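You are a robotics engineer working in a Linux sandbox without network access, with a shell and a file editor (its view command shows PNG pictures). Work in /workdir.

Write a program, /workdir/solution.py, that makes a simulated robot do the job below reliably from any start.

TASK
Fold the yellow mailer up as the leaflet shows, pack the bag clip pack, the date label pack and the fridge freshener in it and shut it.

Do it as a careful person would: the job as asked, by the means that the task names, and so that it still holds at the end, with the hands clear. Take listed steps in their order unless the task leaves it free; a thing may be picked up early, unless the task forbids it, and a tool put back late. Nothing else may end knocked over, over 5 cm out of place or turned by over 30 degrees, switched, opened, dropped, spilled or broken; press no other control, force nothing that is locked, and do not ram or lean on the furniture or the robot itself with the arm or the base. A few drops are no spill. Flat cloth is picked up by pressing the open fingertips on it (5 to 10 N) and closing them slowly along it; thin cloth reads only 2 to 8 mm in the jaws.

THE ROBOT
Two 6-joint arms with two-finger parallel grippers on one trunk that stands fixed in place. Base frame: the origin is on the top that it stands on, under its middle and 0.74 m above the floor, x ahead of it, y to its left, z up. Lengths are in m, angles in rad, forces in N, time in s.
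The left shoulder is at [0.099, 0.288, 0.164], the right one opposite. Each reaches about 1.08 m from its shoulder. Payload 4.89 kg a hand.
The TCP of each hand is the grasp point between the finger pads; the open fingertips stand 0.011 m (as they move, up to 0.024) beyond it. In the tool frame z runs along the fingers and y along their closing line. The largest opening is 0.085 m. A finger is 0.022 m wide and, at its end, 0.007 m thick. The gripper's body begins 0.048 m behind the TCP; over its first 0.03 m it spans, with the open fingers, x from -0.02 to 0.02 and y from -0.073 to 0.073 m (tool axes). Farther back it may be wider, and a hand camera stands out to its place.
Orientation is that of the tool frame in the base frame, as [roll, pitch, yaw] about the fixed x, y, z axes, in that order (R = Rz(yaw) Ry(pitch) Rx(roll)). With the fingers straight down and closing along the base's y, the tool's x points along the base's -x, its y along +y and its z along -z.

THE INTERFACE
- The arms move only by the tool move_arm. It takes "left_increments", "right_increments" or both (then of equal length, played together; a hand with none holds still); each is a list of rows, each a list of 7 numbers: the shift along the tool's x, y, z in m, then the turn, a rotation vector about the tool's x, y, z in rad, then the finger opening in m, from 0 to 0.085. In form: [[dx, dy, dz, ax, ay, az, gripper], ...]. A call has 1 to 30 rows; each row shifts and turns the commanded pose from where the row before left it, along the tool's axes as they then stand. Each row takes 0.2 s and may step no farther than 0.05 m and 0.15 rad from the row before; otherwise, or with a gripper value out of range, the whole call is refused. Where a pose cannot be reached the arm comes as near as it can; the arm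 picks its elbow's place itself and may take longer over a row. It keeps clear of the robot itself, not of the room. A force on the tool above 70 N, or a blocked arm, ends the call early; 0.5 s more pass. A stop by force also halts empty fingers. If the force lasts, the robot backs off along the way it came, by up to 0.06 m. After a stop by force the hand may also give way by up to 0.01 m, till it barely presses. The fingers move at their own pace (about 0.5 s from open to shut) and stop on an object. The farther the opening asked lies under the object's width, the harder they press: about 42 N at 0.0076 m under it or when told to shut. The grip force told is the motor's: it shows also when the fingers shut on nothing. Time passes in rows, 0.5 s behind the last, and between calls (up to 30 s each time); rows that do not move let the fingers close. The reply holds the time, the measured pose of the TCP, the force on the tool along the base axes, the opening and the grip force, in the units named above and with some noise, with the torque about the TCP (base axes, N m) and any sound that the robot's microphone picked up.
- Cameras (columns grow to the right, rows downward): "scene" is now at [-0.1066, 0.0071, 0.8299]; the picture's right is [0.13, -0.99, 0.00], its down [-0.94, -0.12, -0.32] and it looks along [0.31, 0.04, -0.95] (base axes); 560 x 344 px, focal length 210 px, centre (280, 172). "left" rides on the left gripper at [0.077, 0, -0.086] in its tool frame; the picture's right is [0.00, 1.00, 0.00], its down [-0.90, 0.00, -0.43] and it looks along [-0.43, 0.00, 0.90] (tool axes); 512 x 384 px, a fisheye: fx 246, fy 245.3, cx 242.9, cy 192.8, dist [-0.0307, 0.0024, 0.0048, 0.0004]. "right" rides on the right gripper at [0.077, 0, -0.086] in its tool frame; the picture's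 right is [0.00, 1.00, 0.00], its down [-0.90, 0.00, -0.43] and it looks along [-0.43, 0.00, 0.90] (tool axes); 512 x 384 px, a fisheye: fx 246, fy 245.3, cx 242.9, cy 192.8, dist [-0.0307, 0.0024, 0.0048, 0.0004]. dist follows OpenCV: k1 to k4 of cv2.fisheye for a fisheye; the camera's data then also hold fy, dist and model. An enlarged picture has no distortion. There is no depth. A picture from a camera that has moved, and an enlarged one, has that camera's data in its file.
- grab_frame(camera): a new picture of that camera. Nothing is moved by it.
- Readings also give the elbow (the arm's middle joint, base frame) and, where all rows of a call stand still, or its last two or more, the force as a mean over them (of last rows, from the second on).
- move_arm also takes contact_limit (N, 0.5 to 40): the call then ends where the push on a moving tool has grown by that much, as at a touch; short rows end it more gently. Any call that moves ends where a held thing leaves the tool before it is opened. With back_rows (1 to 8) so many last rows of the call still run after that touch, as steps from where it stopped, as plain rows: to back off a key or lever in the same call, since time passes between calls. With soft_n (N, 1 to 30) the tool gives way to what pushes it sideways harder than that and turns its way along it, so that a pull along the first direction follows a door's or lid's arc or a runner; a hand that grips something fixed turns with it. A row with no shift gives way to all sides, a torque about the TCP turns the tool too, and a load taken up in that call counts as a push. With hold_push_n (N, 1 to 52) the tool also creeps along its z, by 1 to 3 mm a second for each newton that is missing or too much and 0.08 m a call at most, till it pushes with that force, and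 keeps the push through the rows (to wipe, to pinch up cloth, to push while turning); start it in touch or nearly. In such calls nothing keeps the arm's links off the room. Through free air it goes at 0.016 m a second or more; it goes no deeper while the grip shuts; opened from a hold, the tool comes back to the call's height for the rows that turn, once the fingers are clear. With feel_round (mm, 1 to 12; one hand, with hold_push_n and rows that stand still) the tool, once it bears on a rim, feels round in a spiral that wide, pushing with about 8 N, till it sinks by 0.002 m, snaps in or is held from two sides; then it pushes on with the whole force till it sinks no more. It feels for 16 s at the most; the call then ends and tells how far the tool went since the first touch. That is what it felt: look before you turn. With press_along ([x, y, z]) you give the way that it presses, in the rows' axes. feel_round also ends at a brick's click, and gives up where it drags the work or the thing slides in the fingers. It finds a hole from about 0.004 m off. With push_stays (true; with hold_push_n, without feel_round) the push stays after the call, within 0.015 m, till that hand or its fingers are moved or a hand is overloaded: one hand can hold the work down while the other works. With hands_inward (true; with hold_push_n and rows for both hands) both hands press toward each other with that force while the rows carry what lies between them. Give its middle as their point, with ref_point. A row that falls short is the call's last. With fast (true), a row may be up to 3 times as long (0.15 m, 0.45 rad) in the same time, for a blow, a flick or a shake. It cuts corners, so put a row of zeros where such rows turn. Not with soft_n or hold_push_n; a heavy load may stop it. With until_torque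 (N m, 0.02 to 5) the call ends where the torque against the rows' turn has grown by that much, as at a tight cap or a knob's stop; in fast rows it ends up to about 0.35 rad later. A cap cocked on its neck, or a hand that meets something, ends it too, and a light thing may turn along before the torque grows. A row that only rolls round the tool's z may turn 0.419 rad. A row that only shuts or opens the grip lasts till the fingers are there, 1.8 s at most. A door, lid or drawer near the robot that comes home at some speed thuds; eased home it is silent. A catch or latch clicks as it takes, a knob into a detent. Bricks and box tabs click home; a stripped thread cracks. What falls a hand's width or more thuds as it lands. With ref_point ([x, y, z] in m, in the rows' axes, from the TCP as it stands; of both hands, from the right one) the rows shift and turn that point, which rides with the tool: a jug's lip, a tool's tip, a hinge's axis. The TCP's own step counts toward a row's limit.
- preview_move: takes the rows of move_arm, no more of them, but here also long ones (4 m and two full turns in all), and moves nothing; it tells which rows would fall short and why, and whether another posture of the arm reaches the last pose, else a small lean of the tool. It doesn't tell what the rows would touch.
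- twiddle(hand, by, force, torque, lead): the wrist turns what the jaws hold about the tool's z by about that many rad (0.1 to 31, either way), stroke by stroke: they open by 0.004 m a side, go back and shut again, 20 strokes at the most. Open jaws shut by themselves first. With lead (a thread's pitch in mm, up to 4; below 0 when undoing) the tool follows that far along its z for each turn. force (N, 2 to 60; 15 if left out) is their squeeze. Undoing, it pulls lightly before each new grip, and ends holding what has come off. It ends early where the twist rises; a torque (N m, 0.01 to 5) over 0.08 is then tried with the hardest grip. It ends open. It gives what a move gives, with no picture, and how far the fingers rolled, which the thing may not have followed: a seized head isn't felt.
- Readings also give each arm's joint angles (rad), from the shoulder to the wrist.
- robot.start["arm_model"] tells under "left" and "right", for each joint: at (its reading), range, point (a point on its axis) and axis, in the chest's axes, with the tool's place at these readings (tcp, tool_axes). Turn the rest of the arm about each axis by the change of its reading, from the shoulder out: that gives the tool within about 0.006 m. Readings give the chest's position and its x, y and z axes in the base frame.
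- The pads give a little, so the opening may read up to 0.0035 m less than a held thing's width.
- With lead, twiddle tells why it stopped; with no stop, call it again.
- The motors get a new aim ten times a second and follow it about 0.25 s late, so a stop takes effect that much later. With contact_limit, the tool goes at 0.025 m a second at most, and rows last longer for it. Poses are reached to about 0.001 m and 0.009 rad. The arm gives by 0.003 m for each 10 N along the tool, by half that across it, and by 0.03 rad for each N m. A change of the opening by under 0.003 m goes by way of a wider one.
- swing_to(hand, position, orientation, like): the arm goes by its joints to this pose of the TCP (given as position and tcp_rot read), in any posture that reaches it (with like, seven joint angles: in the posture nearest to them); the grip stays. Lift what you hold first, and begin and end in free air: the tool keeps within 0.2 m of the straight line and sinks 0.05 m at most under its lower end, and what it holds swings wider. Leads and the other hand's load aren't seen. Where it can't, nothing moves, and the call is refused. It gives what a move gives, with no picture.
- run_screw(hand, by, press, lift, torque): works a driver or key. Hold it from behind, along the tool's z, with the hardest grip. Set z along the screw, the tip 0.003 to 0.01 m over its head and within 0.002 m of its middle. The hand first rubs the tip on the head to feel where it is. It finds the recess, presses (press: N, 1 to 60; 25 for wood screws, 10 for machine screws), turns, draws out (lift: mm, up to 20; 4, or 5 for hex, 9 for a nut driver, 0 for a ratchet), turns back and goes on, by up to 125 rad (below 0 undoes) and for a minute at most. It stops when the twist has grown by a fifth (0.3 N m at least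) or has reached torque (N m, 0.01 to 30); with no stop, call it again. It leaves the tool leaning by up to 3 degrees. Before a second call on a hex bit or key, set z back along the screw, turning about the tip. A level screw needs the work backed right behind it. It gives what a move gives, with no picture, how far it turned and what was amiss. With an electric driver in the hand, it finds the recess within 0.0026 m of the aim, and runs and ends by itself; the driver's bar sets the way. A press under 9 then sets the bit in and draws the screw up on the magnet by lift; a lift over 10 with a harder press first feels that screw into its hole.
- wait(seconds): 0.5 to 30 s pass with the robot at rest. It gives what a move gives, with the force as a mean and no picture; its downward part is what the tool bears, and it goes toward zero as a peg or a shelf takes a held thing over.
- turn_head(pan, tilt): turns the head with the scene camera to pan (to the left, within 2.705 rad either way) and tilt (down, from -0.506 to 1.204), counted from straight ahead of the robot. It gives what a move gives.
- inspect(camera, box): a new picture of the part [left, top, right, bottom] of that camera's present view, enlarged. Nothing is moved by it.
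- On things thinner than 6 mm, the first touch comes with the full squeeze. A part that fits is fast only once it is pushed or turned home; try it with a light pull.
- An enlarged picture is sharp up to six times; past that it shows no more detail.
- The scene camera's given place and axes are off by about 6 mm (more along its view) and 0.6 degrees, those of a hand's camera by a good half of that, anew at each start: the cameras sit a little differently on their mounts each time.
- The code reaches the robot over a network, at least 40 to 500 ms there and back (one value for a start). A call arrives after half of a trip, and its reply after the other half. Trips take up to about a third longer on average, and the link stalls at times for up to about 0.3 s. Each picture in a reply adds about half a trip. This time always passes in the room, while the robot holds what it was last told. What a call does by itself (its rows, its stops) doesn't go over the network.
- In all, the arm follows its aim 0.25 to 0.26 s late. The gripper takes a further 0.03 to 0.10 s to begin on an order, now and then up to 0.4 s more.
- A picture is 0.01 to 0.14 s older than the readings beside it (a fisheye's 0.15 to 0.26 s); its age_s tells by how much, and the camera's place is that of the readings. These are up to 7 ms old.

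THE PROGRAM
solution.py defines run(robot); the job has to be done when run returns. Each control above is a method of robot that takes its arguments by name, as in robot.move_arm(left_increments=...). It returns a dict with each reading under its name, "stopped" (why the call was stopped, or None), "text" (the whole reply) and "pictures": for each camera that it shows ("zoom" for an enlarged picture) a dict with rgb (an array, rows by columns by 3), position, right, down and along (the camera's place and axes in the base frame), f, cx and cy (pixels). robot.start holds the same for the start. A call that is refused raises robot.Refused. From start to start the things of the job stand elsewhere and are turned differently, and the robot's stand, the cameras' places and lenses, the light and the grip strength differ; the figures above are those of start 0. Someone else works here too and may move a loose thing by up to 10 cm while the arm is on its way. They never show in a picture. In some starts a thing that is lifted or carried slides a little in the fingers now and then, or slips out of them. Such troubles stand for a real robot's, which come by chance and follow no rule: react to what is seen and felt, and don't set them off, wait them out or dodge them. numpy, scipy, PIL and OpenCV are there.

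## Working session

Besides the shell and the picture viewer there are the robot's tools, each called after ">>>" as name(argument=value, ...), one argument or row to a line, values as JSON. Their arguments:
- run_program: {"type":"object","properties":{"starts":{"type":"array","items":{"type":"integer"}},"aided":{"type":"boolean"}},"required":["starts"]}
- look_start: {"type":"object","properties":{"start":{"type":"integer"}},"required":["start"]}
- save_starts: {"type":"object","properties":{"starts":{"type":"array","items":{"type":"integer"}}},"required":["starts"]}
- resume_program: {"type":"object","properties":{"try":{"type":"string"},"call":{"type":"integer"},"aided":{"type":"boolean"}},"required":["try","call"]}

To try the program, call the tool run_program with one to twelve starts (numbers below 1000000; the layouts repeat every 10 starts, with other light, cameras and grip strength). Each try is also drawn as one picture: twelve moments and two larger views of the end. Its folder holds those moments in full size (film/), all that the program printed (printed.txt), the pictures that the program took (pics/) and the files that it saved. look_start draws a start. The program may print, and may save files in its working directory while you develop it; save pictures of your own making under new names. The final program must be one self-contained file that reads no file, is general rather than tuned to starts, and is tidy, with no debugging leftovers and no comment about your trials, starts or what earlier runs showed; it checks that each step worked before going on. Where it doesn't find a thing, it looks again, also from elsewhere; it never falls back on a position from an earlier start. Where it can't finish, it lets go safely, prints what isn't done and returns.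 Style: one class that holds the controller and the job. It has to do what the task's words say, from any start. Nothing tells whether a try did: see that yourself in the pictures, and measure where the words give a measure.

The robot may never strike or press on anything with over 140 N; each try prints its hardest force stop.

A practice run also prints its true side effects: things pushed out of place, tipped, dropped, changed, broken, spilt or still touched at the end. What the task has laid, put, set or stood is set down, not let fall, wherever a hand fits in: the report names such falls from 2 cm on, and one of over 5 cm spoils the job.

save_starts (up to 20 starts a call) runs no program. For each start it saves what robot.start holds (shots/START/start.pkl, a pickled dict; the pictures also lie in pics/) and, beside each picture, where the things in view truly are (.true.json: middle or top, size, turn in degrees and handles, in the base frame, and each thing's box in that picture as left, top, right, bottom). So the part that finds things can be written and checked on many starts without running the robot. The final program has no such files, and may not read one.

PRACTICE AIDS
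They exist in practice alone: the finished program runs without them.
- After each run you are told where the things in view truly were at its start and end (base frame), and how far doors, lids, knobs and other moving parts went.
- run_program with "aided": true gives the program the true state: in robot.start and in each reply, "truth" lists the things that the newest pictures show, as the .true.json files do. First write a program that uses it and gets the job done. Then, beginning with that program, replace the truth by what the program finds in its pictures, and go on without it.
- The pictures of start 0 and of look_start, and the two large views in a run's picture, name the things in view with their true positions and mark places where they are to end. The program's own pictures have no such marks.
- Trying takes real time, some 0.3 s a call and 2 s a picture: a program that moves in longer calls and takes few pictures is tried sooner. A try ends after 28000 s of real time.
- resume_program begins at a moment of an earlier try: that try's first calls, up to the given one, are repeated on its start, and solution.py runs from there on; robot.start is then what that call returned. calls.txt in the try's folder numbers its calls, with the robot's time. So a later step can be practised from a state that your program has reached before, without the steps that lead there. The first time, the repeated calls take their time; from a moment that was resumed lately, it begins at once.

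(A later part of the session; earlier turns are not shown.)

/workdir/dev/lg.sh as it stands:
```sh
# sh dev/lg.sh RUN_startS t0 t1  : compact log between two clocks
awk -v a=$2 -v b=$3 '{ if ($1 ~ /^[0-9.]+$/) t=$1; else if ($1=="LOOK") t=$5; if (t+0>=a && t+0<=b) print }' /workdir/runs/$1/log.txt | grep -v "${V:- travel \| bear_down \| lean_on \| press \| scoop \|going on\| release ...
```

```bash
cd /workdir && W=200 sh dev/lg.sh 065_start12 660 925; echo; tail -25 runs/065_start12/log.txt | cut -c1-220; cat runs/065_start12/printed.txt | tail -20 | cut -c1-400
```

```text
660.2 pinch_front l [-40 -57 46] e [-0.2 -0.3 1.4] F [0 1 0] w34.8 H[1 -1 2] 
661.7 squeeze l [-40 -57 47] e [0 0 0.2] F [-1 0 2] w2.9/22N 
662.7 unpinch l [-40 -57 47] e [0 0 0.1] F [1 -1 1] w34.6 
663.9 unpinch l [-40 -57 112] e [0.6 -0.1 0.2] F [0 1 0] w34.6 
670.0 hold_back_wall l [-91 58 28] e [-0.2 1.2 -0.2] F [0 1 1] w39.9 
671.2 squeeze l [-91 57 29] e [0.1 -0.3 1.4] F [0 -3 12] w3.3/22N H[-1 1 2] 
672.5 lock_side r [92 1 36] e [-1.4 0.8 -0.5] F [-5 1 2] w36.5/2N H[1 -1 6] 
673.5 lock_side r [94 1 34] e [0.8 0.8 -1.6] F [3 0 0] w11.4/26N H[-2 1 2] 
674.3 lock_side r [97 2 34] e [-2.2 1.6 -1.6] F [-9 2 1] w9.1/27N H[5 -2 10] 
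 TRUTH shut M[-3 1 2.]/-89.0/t0 Rinn=123 Rout=90 Rtop=57 Rfe=90 Rbe=90 Lwin=-12 back=89
676.4 lock_side r [96 2 34] e [-3.5 2 -2.5] F [-3 0 -1] w14.8 H[3 -2 7] 
677.8 lock_side r [98 2 16] e [-1.9 1.8 -0.3] F [-3 0 2] w14.5 H[2 -3 7] 
678.8 lock_side r [97 2 15] e [-2.2 1.7 -0.6] F [-4 1 1] w10.1/2N H[4 -1 6] 
679.7 lock_side r [97 1 13] e [-2.5 1 0.7] F [-3 0 3] w9.4 H[4 -1 6] 
680.7 lock_side r [97 1 12] e [-2.5 0.8 3.2] F [0 -1 11] w9.3 H[4 0 5] 
681.7 lock_side r [97 1 11] e [-2.6 0.5 5 ] F [-1 0 15] w9.5 H[4 2 5] heard: click, click
 TRUTH pressed M[-4 1 2.]/-89.0/t0 Rout=90 Rinn=99 Rfe=90 Rbe=90 Rtop=81 Lwin=-12 back=89 front=84
683.2 lock_side r [99 1 11] e [-1 1 -0.] F [-2 -1 2] w16.5 H[1 -2 8] 
684.6 lock_side r [99 1 34] e [-0.6 1 -1.7] F [0 0 0] w16.5 H[2 -1 6] 
685.8 lock_side r [99 0 31] e [-0.7 0.1 0.6] F [0 0 -1] w16.8 H[2 -1 5] 
686.7 squeeze r [98 1 31] e [-0.9 0.5 0.2] F [-7 2 0] w9.5/26N H[7 -1 7] 
LK43 locate 707.6 pics 6 share 0.56 err [-0.2 0.1 0.3] Rinn-7 Rtop+7 Lwin+7 lid-5 flap+14 OVERRIDE Rinn OVERRIDE Rtop OVERRIDE Lwin OVERRIDE flap
 M[0 0 2.]/-90.0/t0 Rinn=108 Rout=90 Rtop=72 Rbe=90 Rfe=90 back=89 front=84
#### MARK 5 side_wall (-1,) clock 707.6
715.2 bend_lid_back l [-50 114 127] e [-0.2 1.6 1.3] F [1 -2 2] w0.0 
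 TRUTH lid back M[0 1 2.]/-90.0/t1 Rinn=108 Rout=90 Rtop=72 Rbe=90 Rfe=90 lid=-35 back=82 front=84
716.7 bend_lid_back l [-50 41 154] e [-0.3 2.5 0.2] F [1 0 0] w0.0 
LK44 locate 735.4 pics 6 share 0.62 lid~0.5 flap~0.7 err [0.9 0.8 0.5]
 M[1 -1 2.]/-90.0/t0 Rinn=108 Rout=90 Rtop=72 Rbe=90 Rfe=90 lid=-15 back=82 front=84
749.7 lead r [102 1 30] e [2.6 0.5 0.2] F [0 0 0] w9.0/27N 
750.5 bring_to r [102 1 30] e [-0.1 0.1 3 ] F [0 -3 11] w9.0/26N 
LK45 locate 750.5 pics 3 share 0.65 err [1.6 1.7 0.6]
 M[2 -2 2.]/-90.0/t0 Rinn=108 Rout=90 Rtop=72 Rbe=90 Rfe=90 back=82 front=84 lid=-15
764.4 fold_ear l [-69 31 15] e [-0.2 -1.4 0.3] F [0 -1 0] w0.2 H[2 -1 9] 
 TRUTH ear M[3 -1 2.]/-90.0/t0 Rinn=108 Rout=90 Rtop=72 Lbe=148 Rbe=90 Rfe=90 back=82 Lfe=-19
767.5 fold_ear l [-194 30 77] e [0.1 -0.3 -0.8] F [1 0 0] w0.2 H[0 2 7] 
LK46 locate 773.4 pics 4 share 0.66 Lbe~0.5 err [0.2 0.9 -0 ] lid-4 flap+3
 M[1 -0 2.]/-90.0/t0 Rinn=108 Rout=90 Rtop=72 Rbe=90 Rfe=90 back=82 front=82 lid=-15
785.3 fold_ear l [-71 -32 14] e [1 -0.1 -1.2] F [0 1 0] w0.0 H[0 -1 6] 
 TRUTH ear M[-0 -2 2.]/-90.0/t0 Rinn=108 Rout=90 Rtop=72 Lfe=152 Rbe=90 Rfe=90 Lbe=78 front=82
788.8 fold_ear l [-181 -44 86] e [-1.2 2.4 -2.2] F [-1 0 -1] w0.0 H[2 1 6] 
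LK47 locate 794.1 pics 4 share 0.60 Lfe~0.9 err [-0.1 0.1 0.3] lid-3
 M[0 0 2.]/-90.0/t0 Rinn=108 Rout=90 Rtop=72 Rbe=90 Rfe=90 Lfe=79 back=82 front=82 lid=-15
LK48 locate 831.0 pics 6 share 0.62 Lout~0.4 Linn~4.2 err [0.6 0.2 0.2] Linn-5 Ltop+7 lid-3 OVERRIDE Ltop
 M[0 -1 2.]/-90.0/t0 Rinn=109 Rout=90 Rtop=72 Rbe=90 Rfe=90 Linn=15 back=82 front=82 lid=-14 Lfe=79
839.4 raise_side l [-228 -1 3] e [2.4 -0.8 -0.2] F [1 0 0] w60.5 H[-1 -3 6] 
849.5 raise_side l [-184 2 45] e [2.4 1.5 0.8] F [-1 -1 0] w30.5 H[0 0 2] 
 TRUTH standing M[0 0 2.]/-90.0/t0 Rinn=109 Rout=90 Rtop=71 Linn=58 Rbe=90 Rfe=90 Ltop=7 Lout=6 Lbe=78 Lfe=79
850.9 squeeze l [-186 1 44] e [-1.4 -0.4 -0.2] F [-7 0 0] w3.1/22N H[6 0 5] 
854.5 raise_side l [-116 -2 116] e [-2.4 -2.4 -1.1] F [0 2 -1] w3.1/22N H[0 -2 5] 
 TRUTH up M[0 -2 4.]/-89.0/t1 Rinn=109 Rout=90 Linn=26 Rtop=71 Rbe=90 Rfe=90 Lout=75 Lbe=86 Lfe=86
856.0 raise_side l [-166 -2 98] e [-1.8 -2.3 0.2] F [1 1 -2] w3.1/22N H[-1 -1 4] 
857.1 raise_side l [-167 -2 98] e [-3.1 -2.1 0.4] F [0 1 0] w59.5 H[0 0 4] 
858.1 raise_side l [-191 0 147] e [-0.3 2.7 -0.9] F [0 0 0] w59.5 H[1 -2 3] 
LK49 locate 874.3 pics 6 share 0.64 Lout~0.3 Linn~3.1 err [-0.3 0.4 0.3] Linn-10 Ltop+11 OVERRIDE Linn OVERRIDE Ltop
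 M[0 0 2.]/-90.0/t0 Rinn=110 Rout=90 Rtop=70 Rbe=90 Rfe=90 Linn=33 back=82 front=82 lid=-14 Lfe=79
887.5 roll_side l [-109 3 103] e [-0.6 1.2 3.3] F [0 1 1] w65.0 H[0 -2 4] 
890.9 roll_side l [-81 1 51] e [-0 -0.8 0.4] F [0 -1 1] w49.0 H[-1 0 3] 
 TRUTH rolled M[0 -1 2.]/-90.0/t0 Rinn=110 Rout=90 Linn=112 Ltop=10 Rtop=70 Rbe=90 Rfe=90 Lout=88 Lfe=89 Lbe=89 front=82
892.5 lock_side l [-91 0 35] e [1.5 0.3 -1.1] F [2 0 2] w36.5 
893.4 lock_side l [-96 0 34] e [-3 -0.4 -2.3] F [-11 0 5] w11.6/26N H[9 -2 3] 
894.2 lock_side l [-99 0 33] e [0.3 0.2 -2.6] F [-1 1 0] w9.2/27N H[2 -2 4] 
 TRUTH shut M[0 0 2.]/-90.0/t0 Rinn=111 Rout=90 Linn=122 Lout=90 Ltop=57 Rtop=69 Lfe=90 Rbe=90 Rfe=90 Lbe=90
895.5 lock_side l [-98 1 37] e [1.1 1 0.6] F [3 -1 -1] w14.4 H[-3 1 2] 
896.9 lock_side l [-98 0 18] e [1.3 0.1 1.6] F [2 0 1] w14.4 H[-2 -3 6] 
898.1 lock_side l [-99 0 17] e [0.4 -0.1 0.5] F [0 0 0] w10.6/5N H[0 0 5] 
899.0 lock_side l [-99 0 16] e [0.4 0.2 3.1] F [-4 -1 6] w10.3/4N H[1 0 3] 
900.0 lock_side l [-99 0 13] e [0.2 0.4 3.5] F [-2 -1 9] w10.2/3N H[3 0 4] 
901.0 lock_side l [-99 0 12] e [0.3 0.5 5.9] F [-4 -2 16] w10.2/3N H[3 1 4] 
902.0 lock_side l [-99 0 11] e [0.3 0.5 8.9] F [-2 -2 23] w10.2/4N H[2 -2 4] 
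903.0 lock_side l [-98 0 11] e [0.8 0.3 11.5] F [-8 -2 31] w10.4/5N H[3 -1 3] 
905.2 lock_side l [-98 0 10] e [0.7 0.2 14.3] F [-5 1 36] w10.1/4N H[2 0 0] 
905.2 lock_side l [-98 0 10] e [0.7 0.2 14.3] F [-5 1 36] w10.1/4N H[2 0 0] 
 TRUTH pressed M[1 0 2.]/-90.0/t0 Lout=90 Linn=99 Rinn=111 Rout=90 Rtop=69 Lfe=90 Rbe=90 Rfe=90 Ltop=81 Lbe=90 front=83
906.8 lock_side l [-98 0 10] e [1.3 0.3 8.6] F [0 3 22] w15.6 H[3 1 0] 
908.4 lock_side l [-100 0 36] e [-0.8 0.1 0.3] F [0 0 0] w15.6 
909.5 lock_side l [-98 -1 31] e [1.2 -0.5 0.7] F [-1 1 -1] w15.6 
910.5 squeeze l [-99 -1 31] e [-0.5 -0.1 -0 ] F [-3 0 -1] w9.8/26N H[3 0 1] 
LK50 locate 910.5 pics 3 share 0.34 err [-0.3 1.4 0.3] Rinn-4 Ltop-3 Rtop+4
 M[1 0 2.]/-90.0/t0 Rinn=112 Rout=90 Linn=99 Lout=90 Ltop=82 Rtop=68 Rbe=90 Rfe=90 Lfe=90 Lbe=90
 note RETRY the mailer is not seen well enough [side_wall, locate, record, locate, expect]
LK51 locate 910.5 pics 3 share 0.33 err [-0.3 1.4 0.3] Rinn-4 Ltop-3 Rtop+4
 M[1 0 2.]/-90.0/t0 Rinn=112 Rout=90 Linn=99 Lout=90 Ltop=82 Rtop=68 Rbe=90 Rfe=90 Lfe=90 Lbe=90
 note RETRY the mailer is not seen well enough [locate, record, locate, expect]
LK52 locate 910.5 pics 3 share 0.34 err [-0.3 1.4 0.3] Rinn-4 Ltop-3 Rtop+4
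 M[1 0 2.]/-90.0/t0 Rinn=112 Rout=90 Linn=99 Lout=90 Ltop=82 Rtop=68 Rbe=90 Rfe=90 Lfe=90 Lbe=90
 note RETRY the mailer is not seen well enough [locate, record, locate, expect]
LK53 locate 910.5 pics 3 share 0.33 err [-0.3 1.4 0.3] Rinn-4 Ltop-3 Rtop+4
 M[1 0 2.]/-90.0/t0 Rinn=112 Rout=90 Linn=99 Lout=90 Ltop=82 Rtop=68 Rbe=90 Rfe=90 Lfe=90 Lbe=90
 note RETRY the mailer is not seen well enough [locate, record, locate, expect]
LK54 locate 910.5 pics 3 share 0.33 err [-0.3 1.4 0.3] Rinn-4 Ltop-3 Rtop+4
 M[1 0 2.]/-90.0/t0 Rinn=112 Rout=90 Linn=99 Lout=90 Ltop=82 Rtop=68 Rbe=90 Rfe=90 Lfe=90 Lbe=90
 note RETRY the mailer is not seen well enough [locate, record, locate, expect]
LK55 locate 910.5 pics 3 share 0.33 err [-0.3 1.4 0.3] Rinn-4 Ltop-3 Rtop+4
 M[1 0 2.]/-90.0/t0 Rinn=112 Rout=90 Linn=99 Lout=90 Ltop=82 Rtop=68 Rbe=90 Rfe=90 Lfe=90 Lbe=90
 note RETRY the mailer is not seen well enough [locate, record, locate, expect]
919.0 unpinch l [-99 -1 31] e [-0.3 -0.1 -0 ] F [0 0 -1] w35.2 
920.2 unpinch l [-99 0 96] e [-0.1 0.5 0.5] F [-1 1 0] w35.9 

  note RETRY the mailer is not seen well enough ['side_wall', 'locate', 'record', 'locate', 'expect']
  LOOK 51 locate clock 910.5 pics 3 cpu 1 share 0.33 err [-0.3  1.4  0.3] Rinn-4 Ltop-3 Rtop+4
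  TRUTH locate M[1. 0. 2.]/-90.0/t0 Rinn=112 Rout=90 Linn=99 Lout=90 Ltop=82 Rtop=68 Rbe=90 Rfe=90 Lfe=90 Lbe=90
  note RETRY the mailer is not seen well enough ['locate', 'record', 'locate', 'expect']
  LOOK 52 locate clock 910.5 pics 3 cpu 1 share 0.34 err [-0.3  1.4  0.3] Rinn-4 Ltop-3 Rtop+4
  TRUTH locate M[1. 0. 2.]/-90.0/t0 Rinn=112 Rout=90 Linn=99 Lout=90 Ltop=82 Rtop=68 Rbe=90 Rfe=90 Lfe=90 Lbe=90
  note RETRY the mailer is not seen well enough ['locate', 'record', 'locate', 'expect']
  LOOK 53 locate clock 910.5 pics 3 cpu 1 share 0.33 err [-0.3  1.4  0.3] Rinn-4 Ltop-3 Rtop+4
  TRUTH locate M[1. 0. 2.]/-90.0/t0 Rinn=112 Rout=90 Linn=99 Lout=90 Ltop=82 Rtop=68 Rbe=90 Rfe=90 Lfe=90 Lbe=90
  note RETRY the mailer is not seen well enough ['locate', 'record', 'locate', 'expect']
  LOOK 54 locate clock 910.5 pics 3 cpu 1 share 0.33 err [-0.3  1.4  0.3] Rinn-4 Ltop-3 Rtop+4
  TRUTH locate M[1. 0. 2.]/-90.0/t0 Rinn=112 Rout=90 Linn=99 Lout=90 Ltop=82 Rtop=68 Rbe=90 Rfe=90 Lfe=90 Lbe=90
  note RETRY the mailer is not seen well enough ['locate', 'record', 'locate', 'expect']
  LOOK 55 locate clock 910.5 pics 3 cpu 1 share 0.33 err [-0.3  1.4  0.3] Rinn-4 Ltop-3 Rtop+4
  TRUTH locate M[1. 0. 2.]/-90.0/t0 Rinn=112 Rout=90 Linn=99 Lout=90 Ltop=82 Rtop=68 Rbe=90 Rfe=90 Lfe=90 Lbe=90
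  note RETRY the mailer is not seen well enough ['locate', 'record', 'locate', 'expect']
919.0 unpinch l [-99  -1  31] e [-0.3 -0.1 -0. ] F [ 0  0 -1] w35.2  
920.2 unpinch l [-99   0  96] e [-0.1  0.5  0.5] F [-1  1  0] w35.9  
921.3 draw_back l [-99   3 136] e [-0.2  1.7  0. ] F [1 0 1] w35.1  
925.7 travel l [-548   86  377] e [-1.5  0.1 -2.6] F [0 0 0] w35.1  
926.7 unpinch r [101  -1  28] e [-0.2  0.1  0.4] F [-1  0  0] w35.4  
927.9 unpinch r [102  -3  93] e [ 1.  -1.6 -0. ] F [0 0 0] w35.6  
929.0 draw_back r [101  -1 131] e [-1.1  0.3 -1.4] F [ 0 -1 -1] w35.3  
932.0 travel r [252  85 380] e [-1.5  2.9  0.1] F [0 1 1] w35.3   heard: thud
END 932.0
Not done: the second side wall, packing the date label pack, packing the fridge freshener, packing the bag clip pack, shutting the lid (the mailer is not seen well enough).
```

```bash
cd /workdir && nproc; for s in 10 11 12 14 15 17 18 19; do echo == $s; grep -B1 -A2 "fold_front" runs/065_start$s/log.txt | grep "fold_front\|TRUTH over\|TRUTH locate\|bear_down" | sed "s/'//g; s/  */ /g" | cut -c1-170; done
```

```text
2
== 10
 TRUTH locate M[-1. 1. 2.]/-88.0/t0 front=8
 note RETRY the card lies too flat for a finger to get under it [front_wall, fold_front, under_edge]
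323.2 bear_down r [33 35 7] e [-0.9 3.9 15.6] F [ 4 0 36] w0.2 
328.9 fold_front l [ 30 -15 35] e [ 0.3 -13.2 8.7] F [1 0 4] w0.1 26 (left hand): the force on the tool passed 
 note RETRY a move was stopped: stopped in row 26 (left hand): the force on the tool passed its limit at 70 N (the readings are from after the stop); the commanded pose i
371.1 bear_down r [32 34 7] e [-0.4 0.1 15.2] F [ 8 -5 37] w0.2 
376.0 fold_front l [28 -4 29] e [ 0.1 -2.2 2.9] F [ 0 -10 6] w0.1 H[ 4 3 35] 
 TRUTH over M[-3. 6. 2.]/-90.0/t0 front=151 Rfe=-42 Lfe=-42
379.7 fold_front l [ 28 -95 113] e [-0.4 -0.9 0.2] F [0 0 0] w0.1 H[ 5 3 35] 
== 11
558.3 bear_down r [30 33 7] e [-0.9 3.3 15. ] F [ 4 -1 36] w0.1 
564.6 fold_front l [26 -6 27] e [-0.3 -4.9 1.2] F [ 1 -17 4] w0.0 H[ 1 7 35] 
 TRUTH over M[-2. 5. 2.]/-93.0/t0 front=152 Rfe=-46 Lfe=-46
568.4 fold_front l [ 26 -96 114] e [-0.6 -1.4 0.8] F [0 0 0] w0.0 H[ 0 6 35] 
 TRUTH locate M[0. 1. 2.]/-93.0/t0 front=80 Rfe=-20
== 12
356.2 bear_down r [38 35 7] e [ 1.7 2.9 13.2] F [ 5 -1 41] w0.0 
361.9 fold_front l [ 31 -14 35] e [ -0.5 -12.1 8.9] F [ 0 -1 5] w0.0 H[-1 2 2] 26 (left hand): the force on the tool passed 
 note RETRY a move was stopped: stopped in row 26 (left hand): the force on the tool passed its limit at 70 N (the readings are from after the stop); the commanded pose i
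402.4 bear_down r [29 36 7] e [-0.7 1.7 13.5] F [ 7 -9 37] w0.0 
407.1 fold_front l [25 -6 27] e [-0.5 -4.5 0.9] F [ -2 -17 5] w0.0 H[ 3 2 35] 
 TRUTH over M[-3. 6. 2.]/-90.0/t0 front=151 Rfe=-42 Lfe=-42
410.7 fold_front l [ 27 -94 113] e [0.7 0.4 0.1] F [0 0 1] w0.0 H[ 3 3 35] 
 TRUTH locate M[1. 0. 2.]/-90.0/t0 front=81 Rfe=-18
== 14
312.4 bear_down r [31 35 7] e [-1.6 4.5 15.7] F [ 5 0 37] w0.0 
318.8 fold_front l [28 -6 27] e [-0.2 -4.3 1. ] F [ 0 -14 4] w0.0 H[ 2 5 37] 
 TRUTH over M[-1. 5. 2.]/-88.0/t0 front=152 Rfe=-47 Lfe=-47
322.8 fold_front l [ 27 -94 113] e [-1.4 -0.1 -0.3] F [1 0 0] w0.0 H[ 2 5 38] 
== 15
300.0 bear_down r [29 35 7] e [-0.3 2.2 15.5] F [ 4 -5 40] w0.0 
305.7 fold_front l [ 27 -14 35] e [ 0.9 -12. 8.6] F [0 1 5] w0.1 26 (right hand): the force on the tool passed
 note RETRY a move was stopped: stopped in row 26 (right hand): the force on the tool passed its limit at 70 N (the readings are from after the stop); the commanded pose 
317.6 bear_down r [30 34 6] e [ 0.3 0. 13.4] F [ 7 -8 39] w0.0 
321.8 fold_front l [ 26 -17 34] e [ 0.3 -15.1 8.2] F [ 1 -1 4] w0.1 H[-1 1 2] 18 (right hand): the force on the tool passed
 note RETRY a move was stopped: stopped in row 18 (right hand): the force on the tool passed its limit at 70 N (the readings are from after the stop); the commanded pose 
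359.5 bear_down r [34 34 7] e [ 0.5 0.3 12.9] F [ 7 -8 34] w0.0 
364.3 fold_front l [30 -5 28] e [-0.2 -3.1 1.5] F [ -1 -14 6] w0.2 H[ 2 2 32] 
 TRUTH over M[-3. 8. 2.]/-89.0/t0 front=150 Rfe=-39 Lfe=-39
367.7 fold_front l [ 30 -94 113] e [-0.3 0.2 0.7] F [-1 1 -1] w0.2 H[ 3 3 32] 
 TRUTH locate M[-0. 1. 2.]/-89.0/t0 front=82 Rfe=-17
== 17
259.2 bear_down r [31 35 7] e [-1. 5.1 14.4] F [ 4 2 38] w0.0 
265.7 fold_front l [27 -6 28] e [-0.5 -4.3 1.5] F [ 1 -16 4] w0.0 H[ 2 6 36] 
 TRUTH over M[-2. 6. 2.]/-90.0/t0 front=152 Rfe=-45 Lfe=-45
269.9 fold_front l [ 28 -93 114] e [-0.3 1.3 1. ] F [1 0 0] w0.0 H[ 1 6 36] 
 TRUTH locate M[-0. 1. 2.]/-90.0/t0 front=81 Rfe=-20
== 18
258.4 bear_down r [30 35 7] e [-2. 2.7 14.9] F [ 3 0 39] w0.1 
264.6 fold_front l [ 28 -11 33] e [-0.6 -9.5 6.6] F [ 0 -3 6] w0.0 H[0 0 3] 27 (right hand): the force on the tool passed
 note RETRY a move was stopped: stopped in row 27 (right hand): the force on the tool passed its limit at 70 N (the readings are from after the stop); the commanded pose 
314.8 bear_down r [31 35 7] e [-0.2 0.6 13.8] F [ 7 -7 35] w0.1 
319.1 fold_front l [ 28 -17 34] e [ 0.7 -15.4 7.4] F [-1 -1 3] w0.1 18 (right hand): the force on the tool passed
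 note RETRY a move was stopped: stopped in row 18 (right hand): the force on the tool passed its limit at 70 N (the readings are from after the stop); the commanded pose 
335.8 bear_down r [34 35 7] e [-0.1 0.7 12.9] F [ 7 -7 35] w0.1 
340.9 fold_front l [30 -5 28] e [ 0.6 -3.2 2.2] F [ 0 -14 4] w0.1 H[ 4 3 32] 
 TRUTH over M[-3. 7. 2.]/-89.0/t0 front=151 Rfe=-43 Lfe=-43
345.1 fold_front l [ 30 -94 113] e [ 0.2 -0.3 0.6] F [1 1 0] w0.1 H[ 4 2 33] 
 TRUTH locate M[-1. 1. 2.]/-89.0/t0 front=85 Rfe=-19 Lfe=-19
== 19
469.1 bear_down r [30 34 6] e [-1.8 4.2 15.3] F [ 3 2 36] w0.2 
475.3 fold_front l [ 26 -10 33] e [-0.5 -8.1 7.1] F [ 0 -1 6] w0.0 27 (left hand): the force on the tool passed 
 note RETRY a move was stopped: stopped in row 27 (left hand): the force on the tool passed its limit at 70 N (the readings are from after the stop); the commanded pose i
525.3 bear_down r [30 33 7] e [-1.5 -0.5 14.9] F [11 -5 39] w0.2 
529.9 fold_front l [ 27 -14 32] e [ -0.4 -12.6 6.1] F [ 1 -1 5] w0.2 H[2 1 6] 19 (left hand): the force on the tool passed 
 note RETRY a move was stopped: stopped in row 19 (left hand): the force on the tool passed its limit at 70 N (the readings are from after the stop); the commanded pose i
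547.9 bear_down r [32 34 6] e [-2.1 0.3 14.4] F [10 -5 38] w0.2 
552.2 fold_front l [ 31 -15 33] e [ 1. -13.7 6.7] F [ 1 -2 4] w0.2 H[1 2 5] 18 (left hand): the force on the tool passed 
 note RETRY a move was stopped: stopped in row 18 (left hand): the force on the tool passed its limit at 70 N (the readings are from after the stop); the commanded pose i
600.5 bear_down r [29 34 7] e [-1.1 -0.1 12. ] F [ 4 -12 38] w0.2 
605.2 fold_front l [ 26 -12 32] e [ -0.1 -10.2 5.5] F [ 1 -1 3] w0.0 20 (left hand): the force on the tool passed 
 note RETRY a move was stopped: stopped in row 20 (left hand): the force on the tool passed its limit at 70 N (the readings are from after the stop); the commanded pose i
654.2 bear_down r [31 34 7] e [ 1. 0.3 15.1] F [ 6 -6 37] w0.2 
659.2 fold_front l [27 -4 28] e [ 0.8 -2.4 1.8] F [ 0 -10 8] w0.0 H[ 1 4 35] 
 TRUTH over M[-4. 8. 2.]/-90.0/t0 front=151 Rfe=-43 Lfe=-43
663.2 fold_front l [ 26 -92 111] e [-0.1 2. -2.1] F [ 0 -1 0] w0.0 H[ 2 4 35] 
```

```bash
cd /workdir && for s in 11 12 10; do echo == $s; awk '/MARK 2/{exit} {print}' runs/065_start$s/log.txt | grep "STROKE\|slide_blank\|LOOK.*locate\|TRUTH locate\|note" | sed "s/'//g; s/  */ /g; s/array//g; s/np.float64//g; s/\. / /g; s/\.,/,/g" | cut -c1-150 | grep -v "slide_blank . \[[-0-9 ]* [5-7][0-9]\] " | head -70; done 2>&1 | head -130
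```

```text
== 11
 LOOK 1 locate clock 25.2 pics 3 cpu 0 share 0.91 err [ 3.3 3.5 -0.4]
 TRUTH locate M[-2 5 2.]/116.0/t0
STROKE [ 0.1723 -0.0785 115.596 ] 40 40 [(([ 60, -93, 2.]), (-0.1)), (([-60, 93, 2.]), (-0.1))]
127.2 slide_blank l [ 60 -93 4] e [ 0.3 -0.1 4.2] F [ 2 3 10] w0.0 
127.2 slide_blank r [-60 94 4] e [-0.2 0.5 4.6] F [-1 6 17] w0.0 
129.4 slide_blank l [102 -86 4] e [-82.4 -76.2 7.5] F [-1 1 0] w0.0 8 (right hand): the force on the tool passed 
129.4 slide_blank r [-63 60 4] e [-274.9 290.1 5.5] F [ 0 -1 2] w0.0 8 (right hand): the force on the tool passed 
 LOOK 7 locate clock 163.3 pics 9 cpu 13 share 0.14 err [ 19 220 146.] OVERRIDE place
 TRUTH locate M[0 0 2.]/124.0/t0
 note RETRY the mailer is not seen well enough [lay_out, slide_blank, locate, record, locate, expect]
 LOOK 8 locate clock 163.3 pics 3 cpu 1 share 0.94 err [-2.2 2.1 -0.3]
 TRUTH locate M[-3 -1 2.]/124.0/t0
STROKE [ 0.1738 -0.0659 123.7006] 38 38 [(([ 60, -93, 2.]), (-0.1)), (([-60, 93, 2.]), (-0.1))]
182.1 slide_blank l [ 61 -93 4] e [ 0.8 -0.1 4.6] F [3 1 9] w0.0 
182.1 slide_blank r [-60 93 4] e [-0.4 0.1 4.3] F [-1 6 17] w0.0 
183.7 slide_blank l [ 70 -94 4] e [-101.4 -65.8 7.9] F [0 0 2] w0.0 5 (left hand): the force on the tool passed i
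183.7 slide_blank r [-63 85 4] e [-230.4 334.2 5.9] F [-1 -2 3] w0.0 5 (left hand): the force on the tool passed i
 LOOK 10 locate clock 217.6 pics 9 cpu 14 share 0.12 err [ 18 215 144.] OVERRIDE place
 TRUTH locate M[0 0 2.]/126.0/t0
 note RETRY the mailer is not seen well enough [lay_out, slide_blank, locate, record, locate, expect]
 LOOK 11 locate clock 217.6 pics 3 cpu 1 share 0.94 err [-2.1 1.7 -0.1]
 TRUTH locate M[-3 -1 2.]/126.0/t0
STROKE [ 0.1749 -0.0613 125.9177] 38 38 [(([ 60, -93, 2.]), (-0.1)), (([-60, 93, 2.]), (-0.1))]
236.5 slide_blank l [ 60 -93 4] e [-0 -0.1 4.7] F [2 1 8] w0.0 
236.5 slide_blank r [-60 93 3] e [ 0 -0.5 4.2] F [ 0 5 14] w0.1 
238.9 slide_blank l [101 -91 4] e [-65.8 -59.7 8.3] F [0 0 0] w0.0 8 (left hand): the force on the tool passed i
238.9 slide_blank r [-65 54 4] e [-220.3 306.1 6.7] F [1 0 0] w0.1 8 (left hand): the force on the tool passed i
 LOOK 13 locate clock 276.4 pics 9 cpu 13 share 0.07 err [ 10 197 135.] OVERRIDE place
 TRUTH locate M[0 0 2.]/135.0/t0
 note RETRY the mailer is not seen well enough [lay_out, slide_blank, locate, record, locate, expect]
 LOOK 14 locate clock 276.4 pics 3 cpu 1 share 0.92 err [-0.6 1.8 0.4]
 TRUTH locate M[-2 1 2.]/135.0/t0
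STROKE [ 0.1844 -0.0432 135.3946] 35 35 [(([ 60, -93, 2.]), (-0.1)), (([-60, 93, 2.]), (-0.1))]
294.7 slide_blank l [ 61 -93 4] e [1.4 0.3 4.5] F [ 5 1 13] w0.3 
294.7 slide_blank r [-60 93 4] e [0.1 0.1 4.4] F [ 0 3 13] w0.1 
297.1 slide_blank l [101 -90 4] e [-52.7 -51.4 6.8] F [-1 0 2] w0.3 9 (left hand): the force on the tool passed i
297.1 slide_blank r [-69 49 4] e [-174.3 303.8 6.9] F [ 1 -1 1] w0.1 9 (left hand): the force on the tool passed i
 LOOK 16 locate clock 333.7 pics 9 cpu 10 share 0.06 err [ 6 180 125.] OVERRIDE place
 TRUTH locate M[0 0 2.]/145.0/t0
 note RETRY the mailer is not seen well enough [lay_out, slide_blank, locate, record, locate, expect]
 LOOK 17 locate clock 333.7 pics 3 cpu 0 share 0.93 err [-0.6 1.2 0.1]
 TRUTH locate M[-1 1 2.]/145.0/t0
STROKE [ 0.1884 -0.0268 145.0897] 33 33 [(([ 60, -93, 2.]), (-0.1)), (([-60, 93, 2.]), (-0.1))]
351.0 slide_blank l [ 59 -93 4] e [-0.7 0.1 4.3] F [ 5 0 16] w0.1 
351.0 slide_blank r [-62 93 4] e [-1.7 -0 4.4] F [ 3 5 17] w0.0 
356.4 slide_blank l [162 -55 4] e [22.7 -6.7 5.7] F [-1 1 3] w0.1 24 (right hand): the force on the tool passed
356.4 slide_blank r [ -46 -135 4] e [-100.6 118.3 5.5] F [-2 1 4] w0.0 24 (right hand): the force on the tool passed
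 LOOK 19 locate clock 393.7 pics 9 cpu 13 share 0.44 err [-22 100 76.] OVERRIDE place
 TRUTH locate M[0 0 2.]/-166.0/t0
 note RETRY the mailer is not seen well enough [lay_out, slide_blank, locate, record, locate, expect]
 LOOK 20 locate clock 393.7 pics 3 cpu 1 share 0.91 err [-1.2 0.9 -0 ]
 TRUTH locate M[-1 1 2.]/-166.0/t0
STROKE [ 0.2158 0.0529 193.9686] 10 21 [(([-124, -88, 5.]), (-0.4)), (([122, 190, 2.]), (-0.1))]
411.1 slide_blank l [-125 -88 6] e [-0.8 -0.1 4.2] F [ 5 -2 17] w0.1 
411.1 slide_blank r [122 191 4] e [-0.3 0.9 4.4] F [ 3 2 14] w0.1 
414.3 slide_blank l [ -59 -186 6] e [-3.9 1.9 4.9] F [-6 5 18] w0.1 
414.3 slide_blank r [ -8 180 4] e [-0.5 -0.6 6 ] F [ 6 4 22] w0.1 
 LOOK 22 locate clock 415.6 pics 3 cpu 1 share 0.89 err [-1.5 -2.8 0.1]
 TRUTH locate M[-3 -1 2.]/-137.0/t0
STROKE [ 0.2135 0.0842 223.0691] 10 13 [(([-140, 0, 5.]), (-0.4)), (([140, -0, 5.]), (-0.4))]
425.6 slide_blank l [-140 -1 7] e [-0.3 -1.4 4.4] F [ 0 -1 11] w0.1 
425.6 slide_blank r [140 1 7] e [0.2 0.6 4.5] F [ 1 2 12] w0.1 
428.7 slide_blank l [-142 -125 7] e [-2.9 2.4 6.7] F [-3 6 17] w0.1 
428.7 slide_blank r [92 35 7] e [1.7 0.5 6.7] F [ 6 -3 20] w0.1 
 LOOK 24 locate clock 430.1 pics 3 cpu 1 share 0.89 err [-0.6 -1.3 0.5]
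 TRUTH locate M[-1 0 2.]/-114.0/t0
STROKE [ 0.2124 0.1207 246.4781] 4 7 [(([-218, -0, 5.]), (-0.4)), (([218, 0, 2.]), (-0.1))]
439.1 slide_blank l [-218 0 7] e [ 0.1 -0.2 4.3] F [ 3 -3 19] w0.1 
439.1 slide_blank r [219 -1 3] e [ 0.9 -0.9 4.2] F [ 3 -1 14] w0.1 
441.1 slide_blank l [-226 -55 7] e [-1.5 3.7 4.7] F [-1 7 15] w0.1 
== 12
 LOOK 1 locate clock 20.9 pics 3 cpu 1 share 0.93 err [ 0.4 -0.8 0.2]
 TRUTH locate M[1 0 2.]/103.0/t0
 note RETRY there is no free way for the left hand [lay_out, slide_blank, put_aside, carry, travel, plan, plan]
 LOOK 10 locate clock 149.2 pics 3 cpu 1 share 0.94 err [-0.1 -0.1 0.2]
 TRUTH locate M[ 0 -0 2.]/103.0/t0
STROKE [ 0.2009 0.0209 103.1545] 25 43 [(([ 60, -93, 5.]), (-0.4)), (([-122, 190, 2.]), (-0.1))]
187.3 slide_blank l [ 62 -92 7] e [1.7 0.8 4.4] F [-3 2 10] w0.0 
187.3 slide_blank r [-123 189 3] e [-0.9 -0.9 4.2] F [-5 4 17] w0.0 
190.2 slide_blank l [127 -53 7] e [ -34.1 -107.6 7.7] F [0 0 1] w0.0 12 (left hand): the force on the tool passed 
190.2 slide_blank r [-182 83 2] e [-77.5 236 3.1] F [0 1 2] w0.0 12 (left hand): the force on the tool passed 
 LOOK 13 locate clock 215.1 pics 7 cpu 8 share 0.09 err [-0.5 54.8 73.5] OVERRIDE place
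 TRUTH locate M[0 0 2.]/125.0/t0
 note RETRY the mailer is not seen well enough [lay_out, slide_blank, locate, record, locate, expect]
 LOOK 14 locate clock 215.1 pics 3 cpu 0 share 0.94 err [3.1 1.3 0.4]
 TRUTH locate M[1 3 2.]/125.0/t0
STROKE [ 0.2011 0.0423 125.4367] 22 38 [(([-124, -88, 2.]), (-0.1)), (([-50, 272, 2.]), (-0.1))]
233.1 slide_blank l [-125 -88 4] e [-0.8 -0.1 4.3] F [ 2 -1 10] w0.0 
233.1 slide_blank r [-51 273 4] e [-0.6 0.8 4.2] F [-4 7 19] w0.1 
238.4 slide_blank l [ 118 -174 3] e [-4.4 -5.6 6.7] F [-6 -1 20] w0.0 
238.4 slide_blank r [-227 -44 4] e [-3.3 1.2 4.6] F [-4 12 31] w0.1 
 LOOK 16 locate clock 240.4 pics 3 cpu 0 share 0.89 err [ 0.1 -2.9 0 ]
 TRUTH locate M[-1 -3 2.]/-160.0/t0
STROKE [ 0.2201 0.0921 200.0156] 16 19 [(([-140, 0, 5.]), (-0.4)), (([122, 190, 2.]), (-0.1))]
248.6 slide_blank l [-139 0 7] e [0.7 0.5 4.3] F [-1 3 11] w0.0 
248.6 slide_blank r [120 189 4] e [-1.6 -0.6 4.4] F [ 3 5 16] w0.1 
252.8 slide_blank l [ -73 -171 7] e [-2.3 2.3 6.7] F [-3 5 21] w0.0 
252.8 slide_blank r [-96 150 3] e [-0.6 0.1 5.2] F [ 8 3 21] w0.1 
 LOOK 18 locate clock 254.7 pics 3 cpu 0 share 0.88 err [ 0.9 -3.6 -0.1]
 TRUTH locate M[-3 -2 2.]/-110.0/t0
STROKE [ 0.2069 0.1284 249.9398] 7 7 [(([-124, 88, 2.]), (-0.1)), (([218, -0, 2.]), (-0.1))]
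263.3 slide_blank l [-125 88 3] e [-1.5 -0 3.9] F [ 1 -5 15] w0.0 
263.3 slide_blank r [216 1 4] e [-2.1 0.8 4.3] F [ 4 -5 12] w0.1 
265.6 slide_blank l [-165 27 3] e [-0.3 5.7 5.3] F [ 3 6 16] w0.0 
265.6 slide_blank r [185 56 4] e [-2.1 0.5 6.6] F [ 4 -6 18] w0.1 
 LOOK 20 locate clock 267.6 pics 3 cpu 1 share 0.87 err [ 0.3 -3.3 -0.1]
 TRUTH locate M[-3 -1 2.]/-94.0/t0
STROKE [ 0.1983 0.1477 265.9497] 3 3 [(([-124, 88, 2.]), (-0.1)), (([218, -0, 2.]), (-0.1))]
274.3 slide_blank l [-123 87 4] e [ 0.6 -1.5 4.3] F [ 0 -4 13] w0.0 
274.3 slide_blank r [219 3 4] e [0.9 2.9 4.2] F [ 1 1 18] w0.1 
275.9 slide_blank l [-133 79 4] e [1.2 3.1 6.1] F [ 5 4 14] w0.0 
275.9 slide_blank r [213 13 3] e [-0.5 0.8 4.8] F [ 3 -8 22] w0.1 
 LOOK 22 locate clock 277.8 pics 3 cpu 0 share 0.88 err [ 0.3 -3.3 -0.2]
 TRUTH locate M[-3 -0 2.]/-91.0/t0
== 10
 LOOK 1 locate clock 38.4 pics 3 cpu 1 share 0.94 err [ 2.7 2.2 -0.1]
 TRUTH locate M[-3 2 2.]/70.0/t0
STROKE [ 0.2317 -0.0648 69.9216] 19 41 [(([122, 190, 5.]), (-0.4)), (([-60, -93, 2.]), (-0.1))]
133.3 slide_blank l [122 190 7] e [0.1 0.1 4.5] F [ 2 4 14] w0.2 
133.3 slide_blank r [-59 -94 4] e [ 1.1 -0.7 4.3] F [-2 3 12] w0.0 
138.1 slide_blank l [305 -6 4] e [0.2 2.2 3.6] F [ 0 11 18] w0.2 
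138.1 slide_blank r [-18 73 3] e [ 2.6 -4.4 6.4] F [-5 -5 23] w0.0 
 LOOK 6 locate clock 139.4 pics 3 cpu 1 share 0.91 err [-1.4 -3 -0.1]
 TRUTH locate M[3 2 2.]/32.0/t0
STROKE [ 0.1726 0.035 31.9295] 32 32 [(([-60, 93, 5.]), (-0.4)), (([124, -88, 5.]), (-0.4))]
151.0 slide_blank l [-61 93 7] e [-0.6 0.1 4.6] F [-2 8 15] w0.2 
151.0 slide_blank r [124 -89 7] e [-0.2 -0.7 4.4] F [-3 0 11] w0.0 
159.2 slide_blank l [191 91 7] e [-0.4 2 5.8] F [-5 8 27] w0.2 
159.2 slide_blank r [-59 26 4] e [ 0.8 -2.9 4.4] F [ 3 -8 13] w0.0 
```

```bash
cd /workdir && ls runs/065_start11/; grep -il "hardest" -r runs/065_start1*/*.txt runs/065_start1*/*.json 2>/dev/null | head; grep -h "stop" runs/065_start11/calls.txt | head -5 | cut -c1-300; grep -h "passed" runs/0[56]*_start*/log.txt | grep slide_blank | wc -l; for f in runs/06[2-5]_start*/log.txt; do grep "STROKE\|slide_blank l.*passed" $f | sed "s/array//g; s/np.float64//g" | awk '/STROKE/{n=split($0,a,"\\(-0\\.|\\(0\\."); s=""; for(i=2;i<=n;i++) s=s substr(a[i],1,1); if (p) print p; p=s " ok"} /passed/{p=s " STOP " ($0 ~ /left hand/ ? "L" : "R")} END{if(p) print p}'; done | sort | uniq -c
```

```text
calls.txt
film
film.png
log.txt
looks
pics
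printed.txt
solution.py
state.pkl
survey.pkl
runs/065_start17/log.txt
16
      3 11 STOP L
      4 11 STOP R
     21 11 ok
      2 14 ok
      1 41 STOP L
      9 41 ok
      9 44 ok
```

```bash
cd /workdir && grep "survey" runs/065_start17/log.txt | cut -c1-250; V="xxxx" W=260 sh dev/lg.sh 065_start17 270 345 | grep -v "scoop \|lean_on" | head -40; grep -h "survey clock" runs/065_start1[58]/log.txt | cut -c1-250
```

```text
#### MARK 0 survey () clock 0.0
3.1 survey l [345 -38 400] e [-1.2 -0.3 -0.3] F [-1  0 -1] w85.2  
3.1 survey r [ 335 -575  400] e [-1.3 -0.  -0.4] F [ 0  0 -1] w85.2  
279.2 travel l [28 284 36] e [-1.8 -1.1 0.1] F [0 -1 0] w49.7 H[0 6 37] 
LK12 locate 301.7 pics 3 share 0.84 lid~0.7 flap~1.1 err [0.9 -0.6 0 ]
 M[-1 -1 2.]/-90.0/t0 front=81 Rfe=-20 lid=8
305.2 release r [31 32 7] e [0.1 0.9 -1.2] F [0 1 0] w0.0 
306.2 release r [30 30 38] e [-1.1 -1.7 0.7] F [0 0 0] w0.0 
309.2 travel r [205 1 29] e [1.2 1.2 -0.7] F [0 0 -1] w62.7 
313.9 travel l [55 312 60] e [0.2 -16.3 6.5] F [0 0 0] w0.0 16 (left hand): the arm was blocked (hand on the left wrist leant on something, up to 66 N hardest press of base, trunk or arm so far: 64 N
 note RETRY a move was stopped: stopped in row 16 (left hand): the arm was blocked (hand on something outside)
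315.8 draw_back l [55 320 128] e [0.7 -1.1 -1.5] F [-1 0 0] w0.0 hardest press of base, trunk or arm so far: 64 N
318.1 draw_back r [226 1 129] e [0.4 0.1 0.7] F [-1 0 -1] w62.7 hardest press of base, trunk or arm so far: 64 N
LK13 locate 318.1 pics 3 share 0.89 err [1 -0.8 0.1]
 M[-1 -1 2.]/-90.0/t0 Rfe=-20 lid=8 front=81
322.1 travel r [204 0 29] e [0.4 -0.1 -1.2] F [1 0 -1] w62.7 hardest press of base, trunk or arm so far: 64 N
323.4 travel l [56 325 99] e [0.9 -3 45.9] F [1 1 0] w0.0 3 (left hand): the arm was blocked (hand on s the left wrist leant on something, up to 61 N hardest press of base, trunk or arm so far: 64 N
 note RETRY a move was stopped: stopped in row 3 (left hand): the arm was blocked (hand on something outside)
324.8 draw_back l [56 325 117] e [0.4 -5.8 -21.5] F [0 0 1] w0.0 3 (left hand): the arm was blocked
327.1 draw_back r [226 -1 129] e [0.6 -0.4 0.8] F [0 0 -1] w62.7 hardest press of base, trunk or arm so far: 64 N
LK14 locate 327.1 pics 3 share 0.89 err [0.9 -0.8 0 ]
 M[-1 -1 2.]/-90.0/t0 Rfe=-20 lid=8 front=81
331.1 travel r [204 1 30] e [0.5 0.6 -0 ] F [0 0 0] w62.7 hardest press of base, trunk or arm so far: 64 N
333.2 travel l [58 315 106] e [3.3 -13.2 53 ] F [0 -1 0] w0.0 3 (left hand): the arm was blocked (hand on s the left wrist leant on something, up to 81 N hardest press of base, trunk or arm so far: 64 N
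 note RETRY a move was stopped: stopped in row 3 (left hand): the arm was blocked (hand on something outside)
334.7 draw_back l [59 320 145] e [0.7 -0.4 -0.7] F [0 -1 -1] w0.0 hardest press of base, trunk or arm so far: 64 N
337.0 draw_back r [224 1 128] e [-0.3 0 0.2] F [0 0 0] w62.7 hardest press of base, trunk or arm so far: 64 N
LK15 locate 337.0 pics 3 share 0.90 err [0.9 -0.8 0.1]
 M[-1 -1 2.]/-90.0/t0 Rfe=-20 lid=8 front=81
340.9 travel r [205 0 30] e [0.9 -0.2 -0.3] F [0 -1 0] w62.7 hardest press of base, trunk or arm so far: 64 N
342.4 travel l [60 326 115] e [5 -2.4 61.9] F [1 1 0] w0.0 3 (left hand): the arm was blocked
 note RETRY a move was stopped: stopped in row 3 (left hand): the arm was blocked
344.6 draw_back l [60 307 130] e [-0.2 -24.5 -24.7] F [0 0 0] w0.0 3 (left hand): the arm was blocked (hand on s the left wrist leant on something, up to 108 N hardest press of base, trunk or arm so far: 88 N
```

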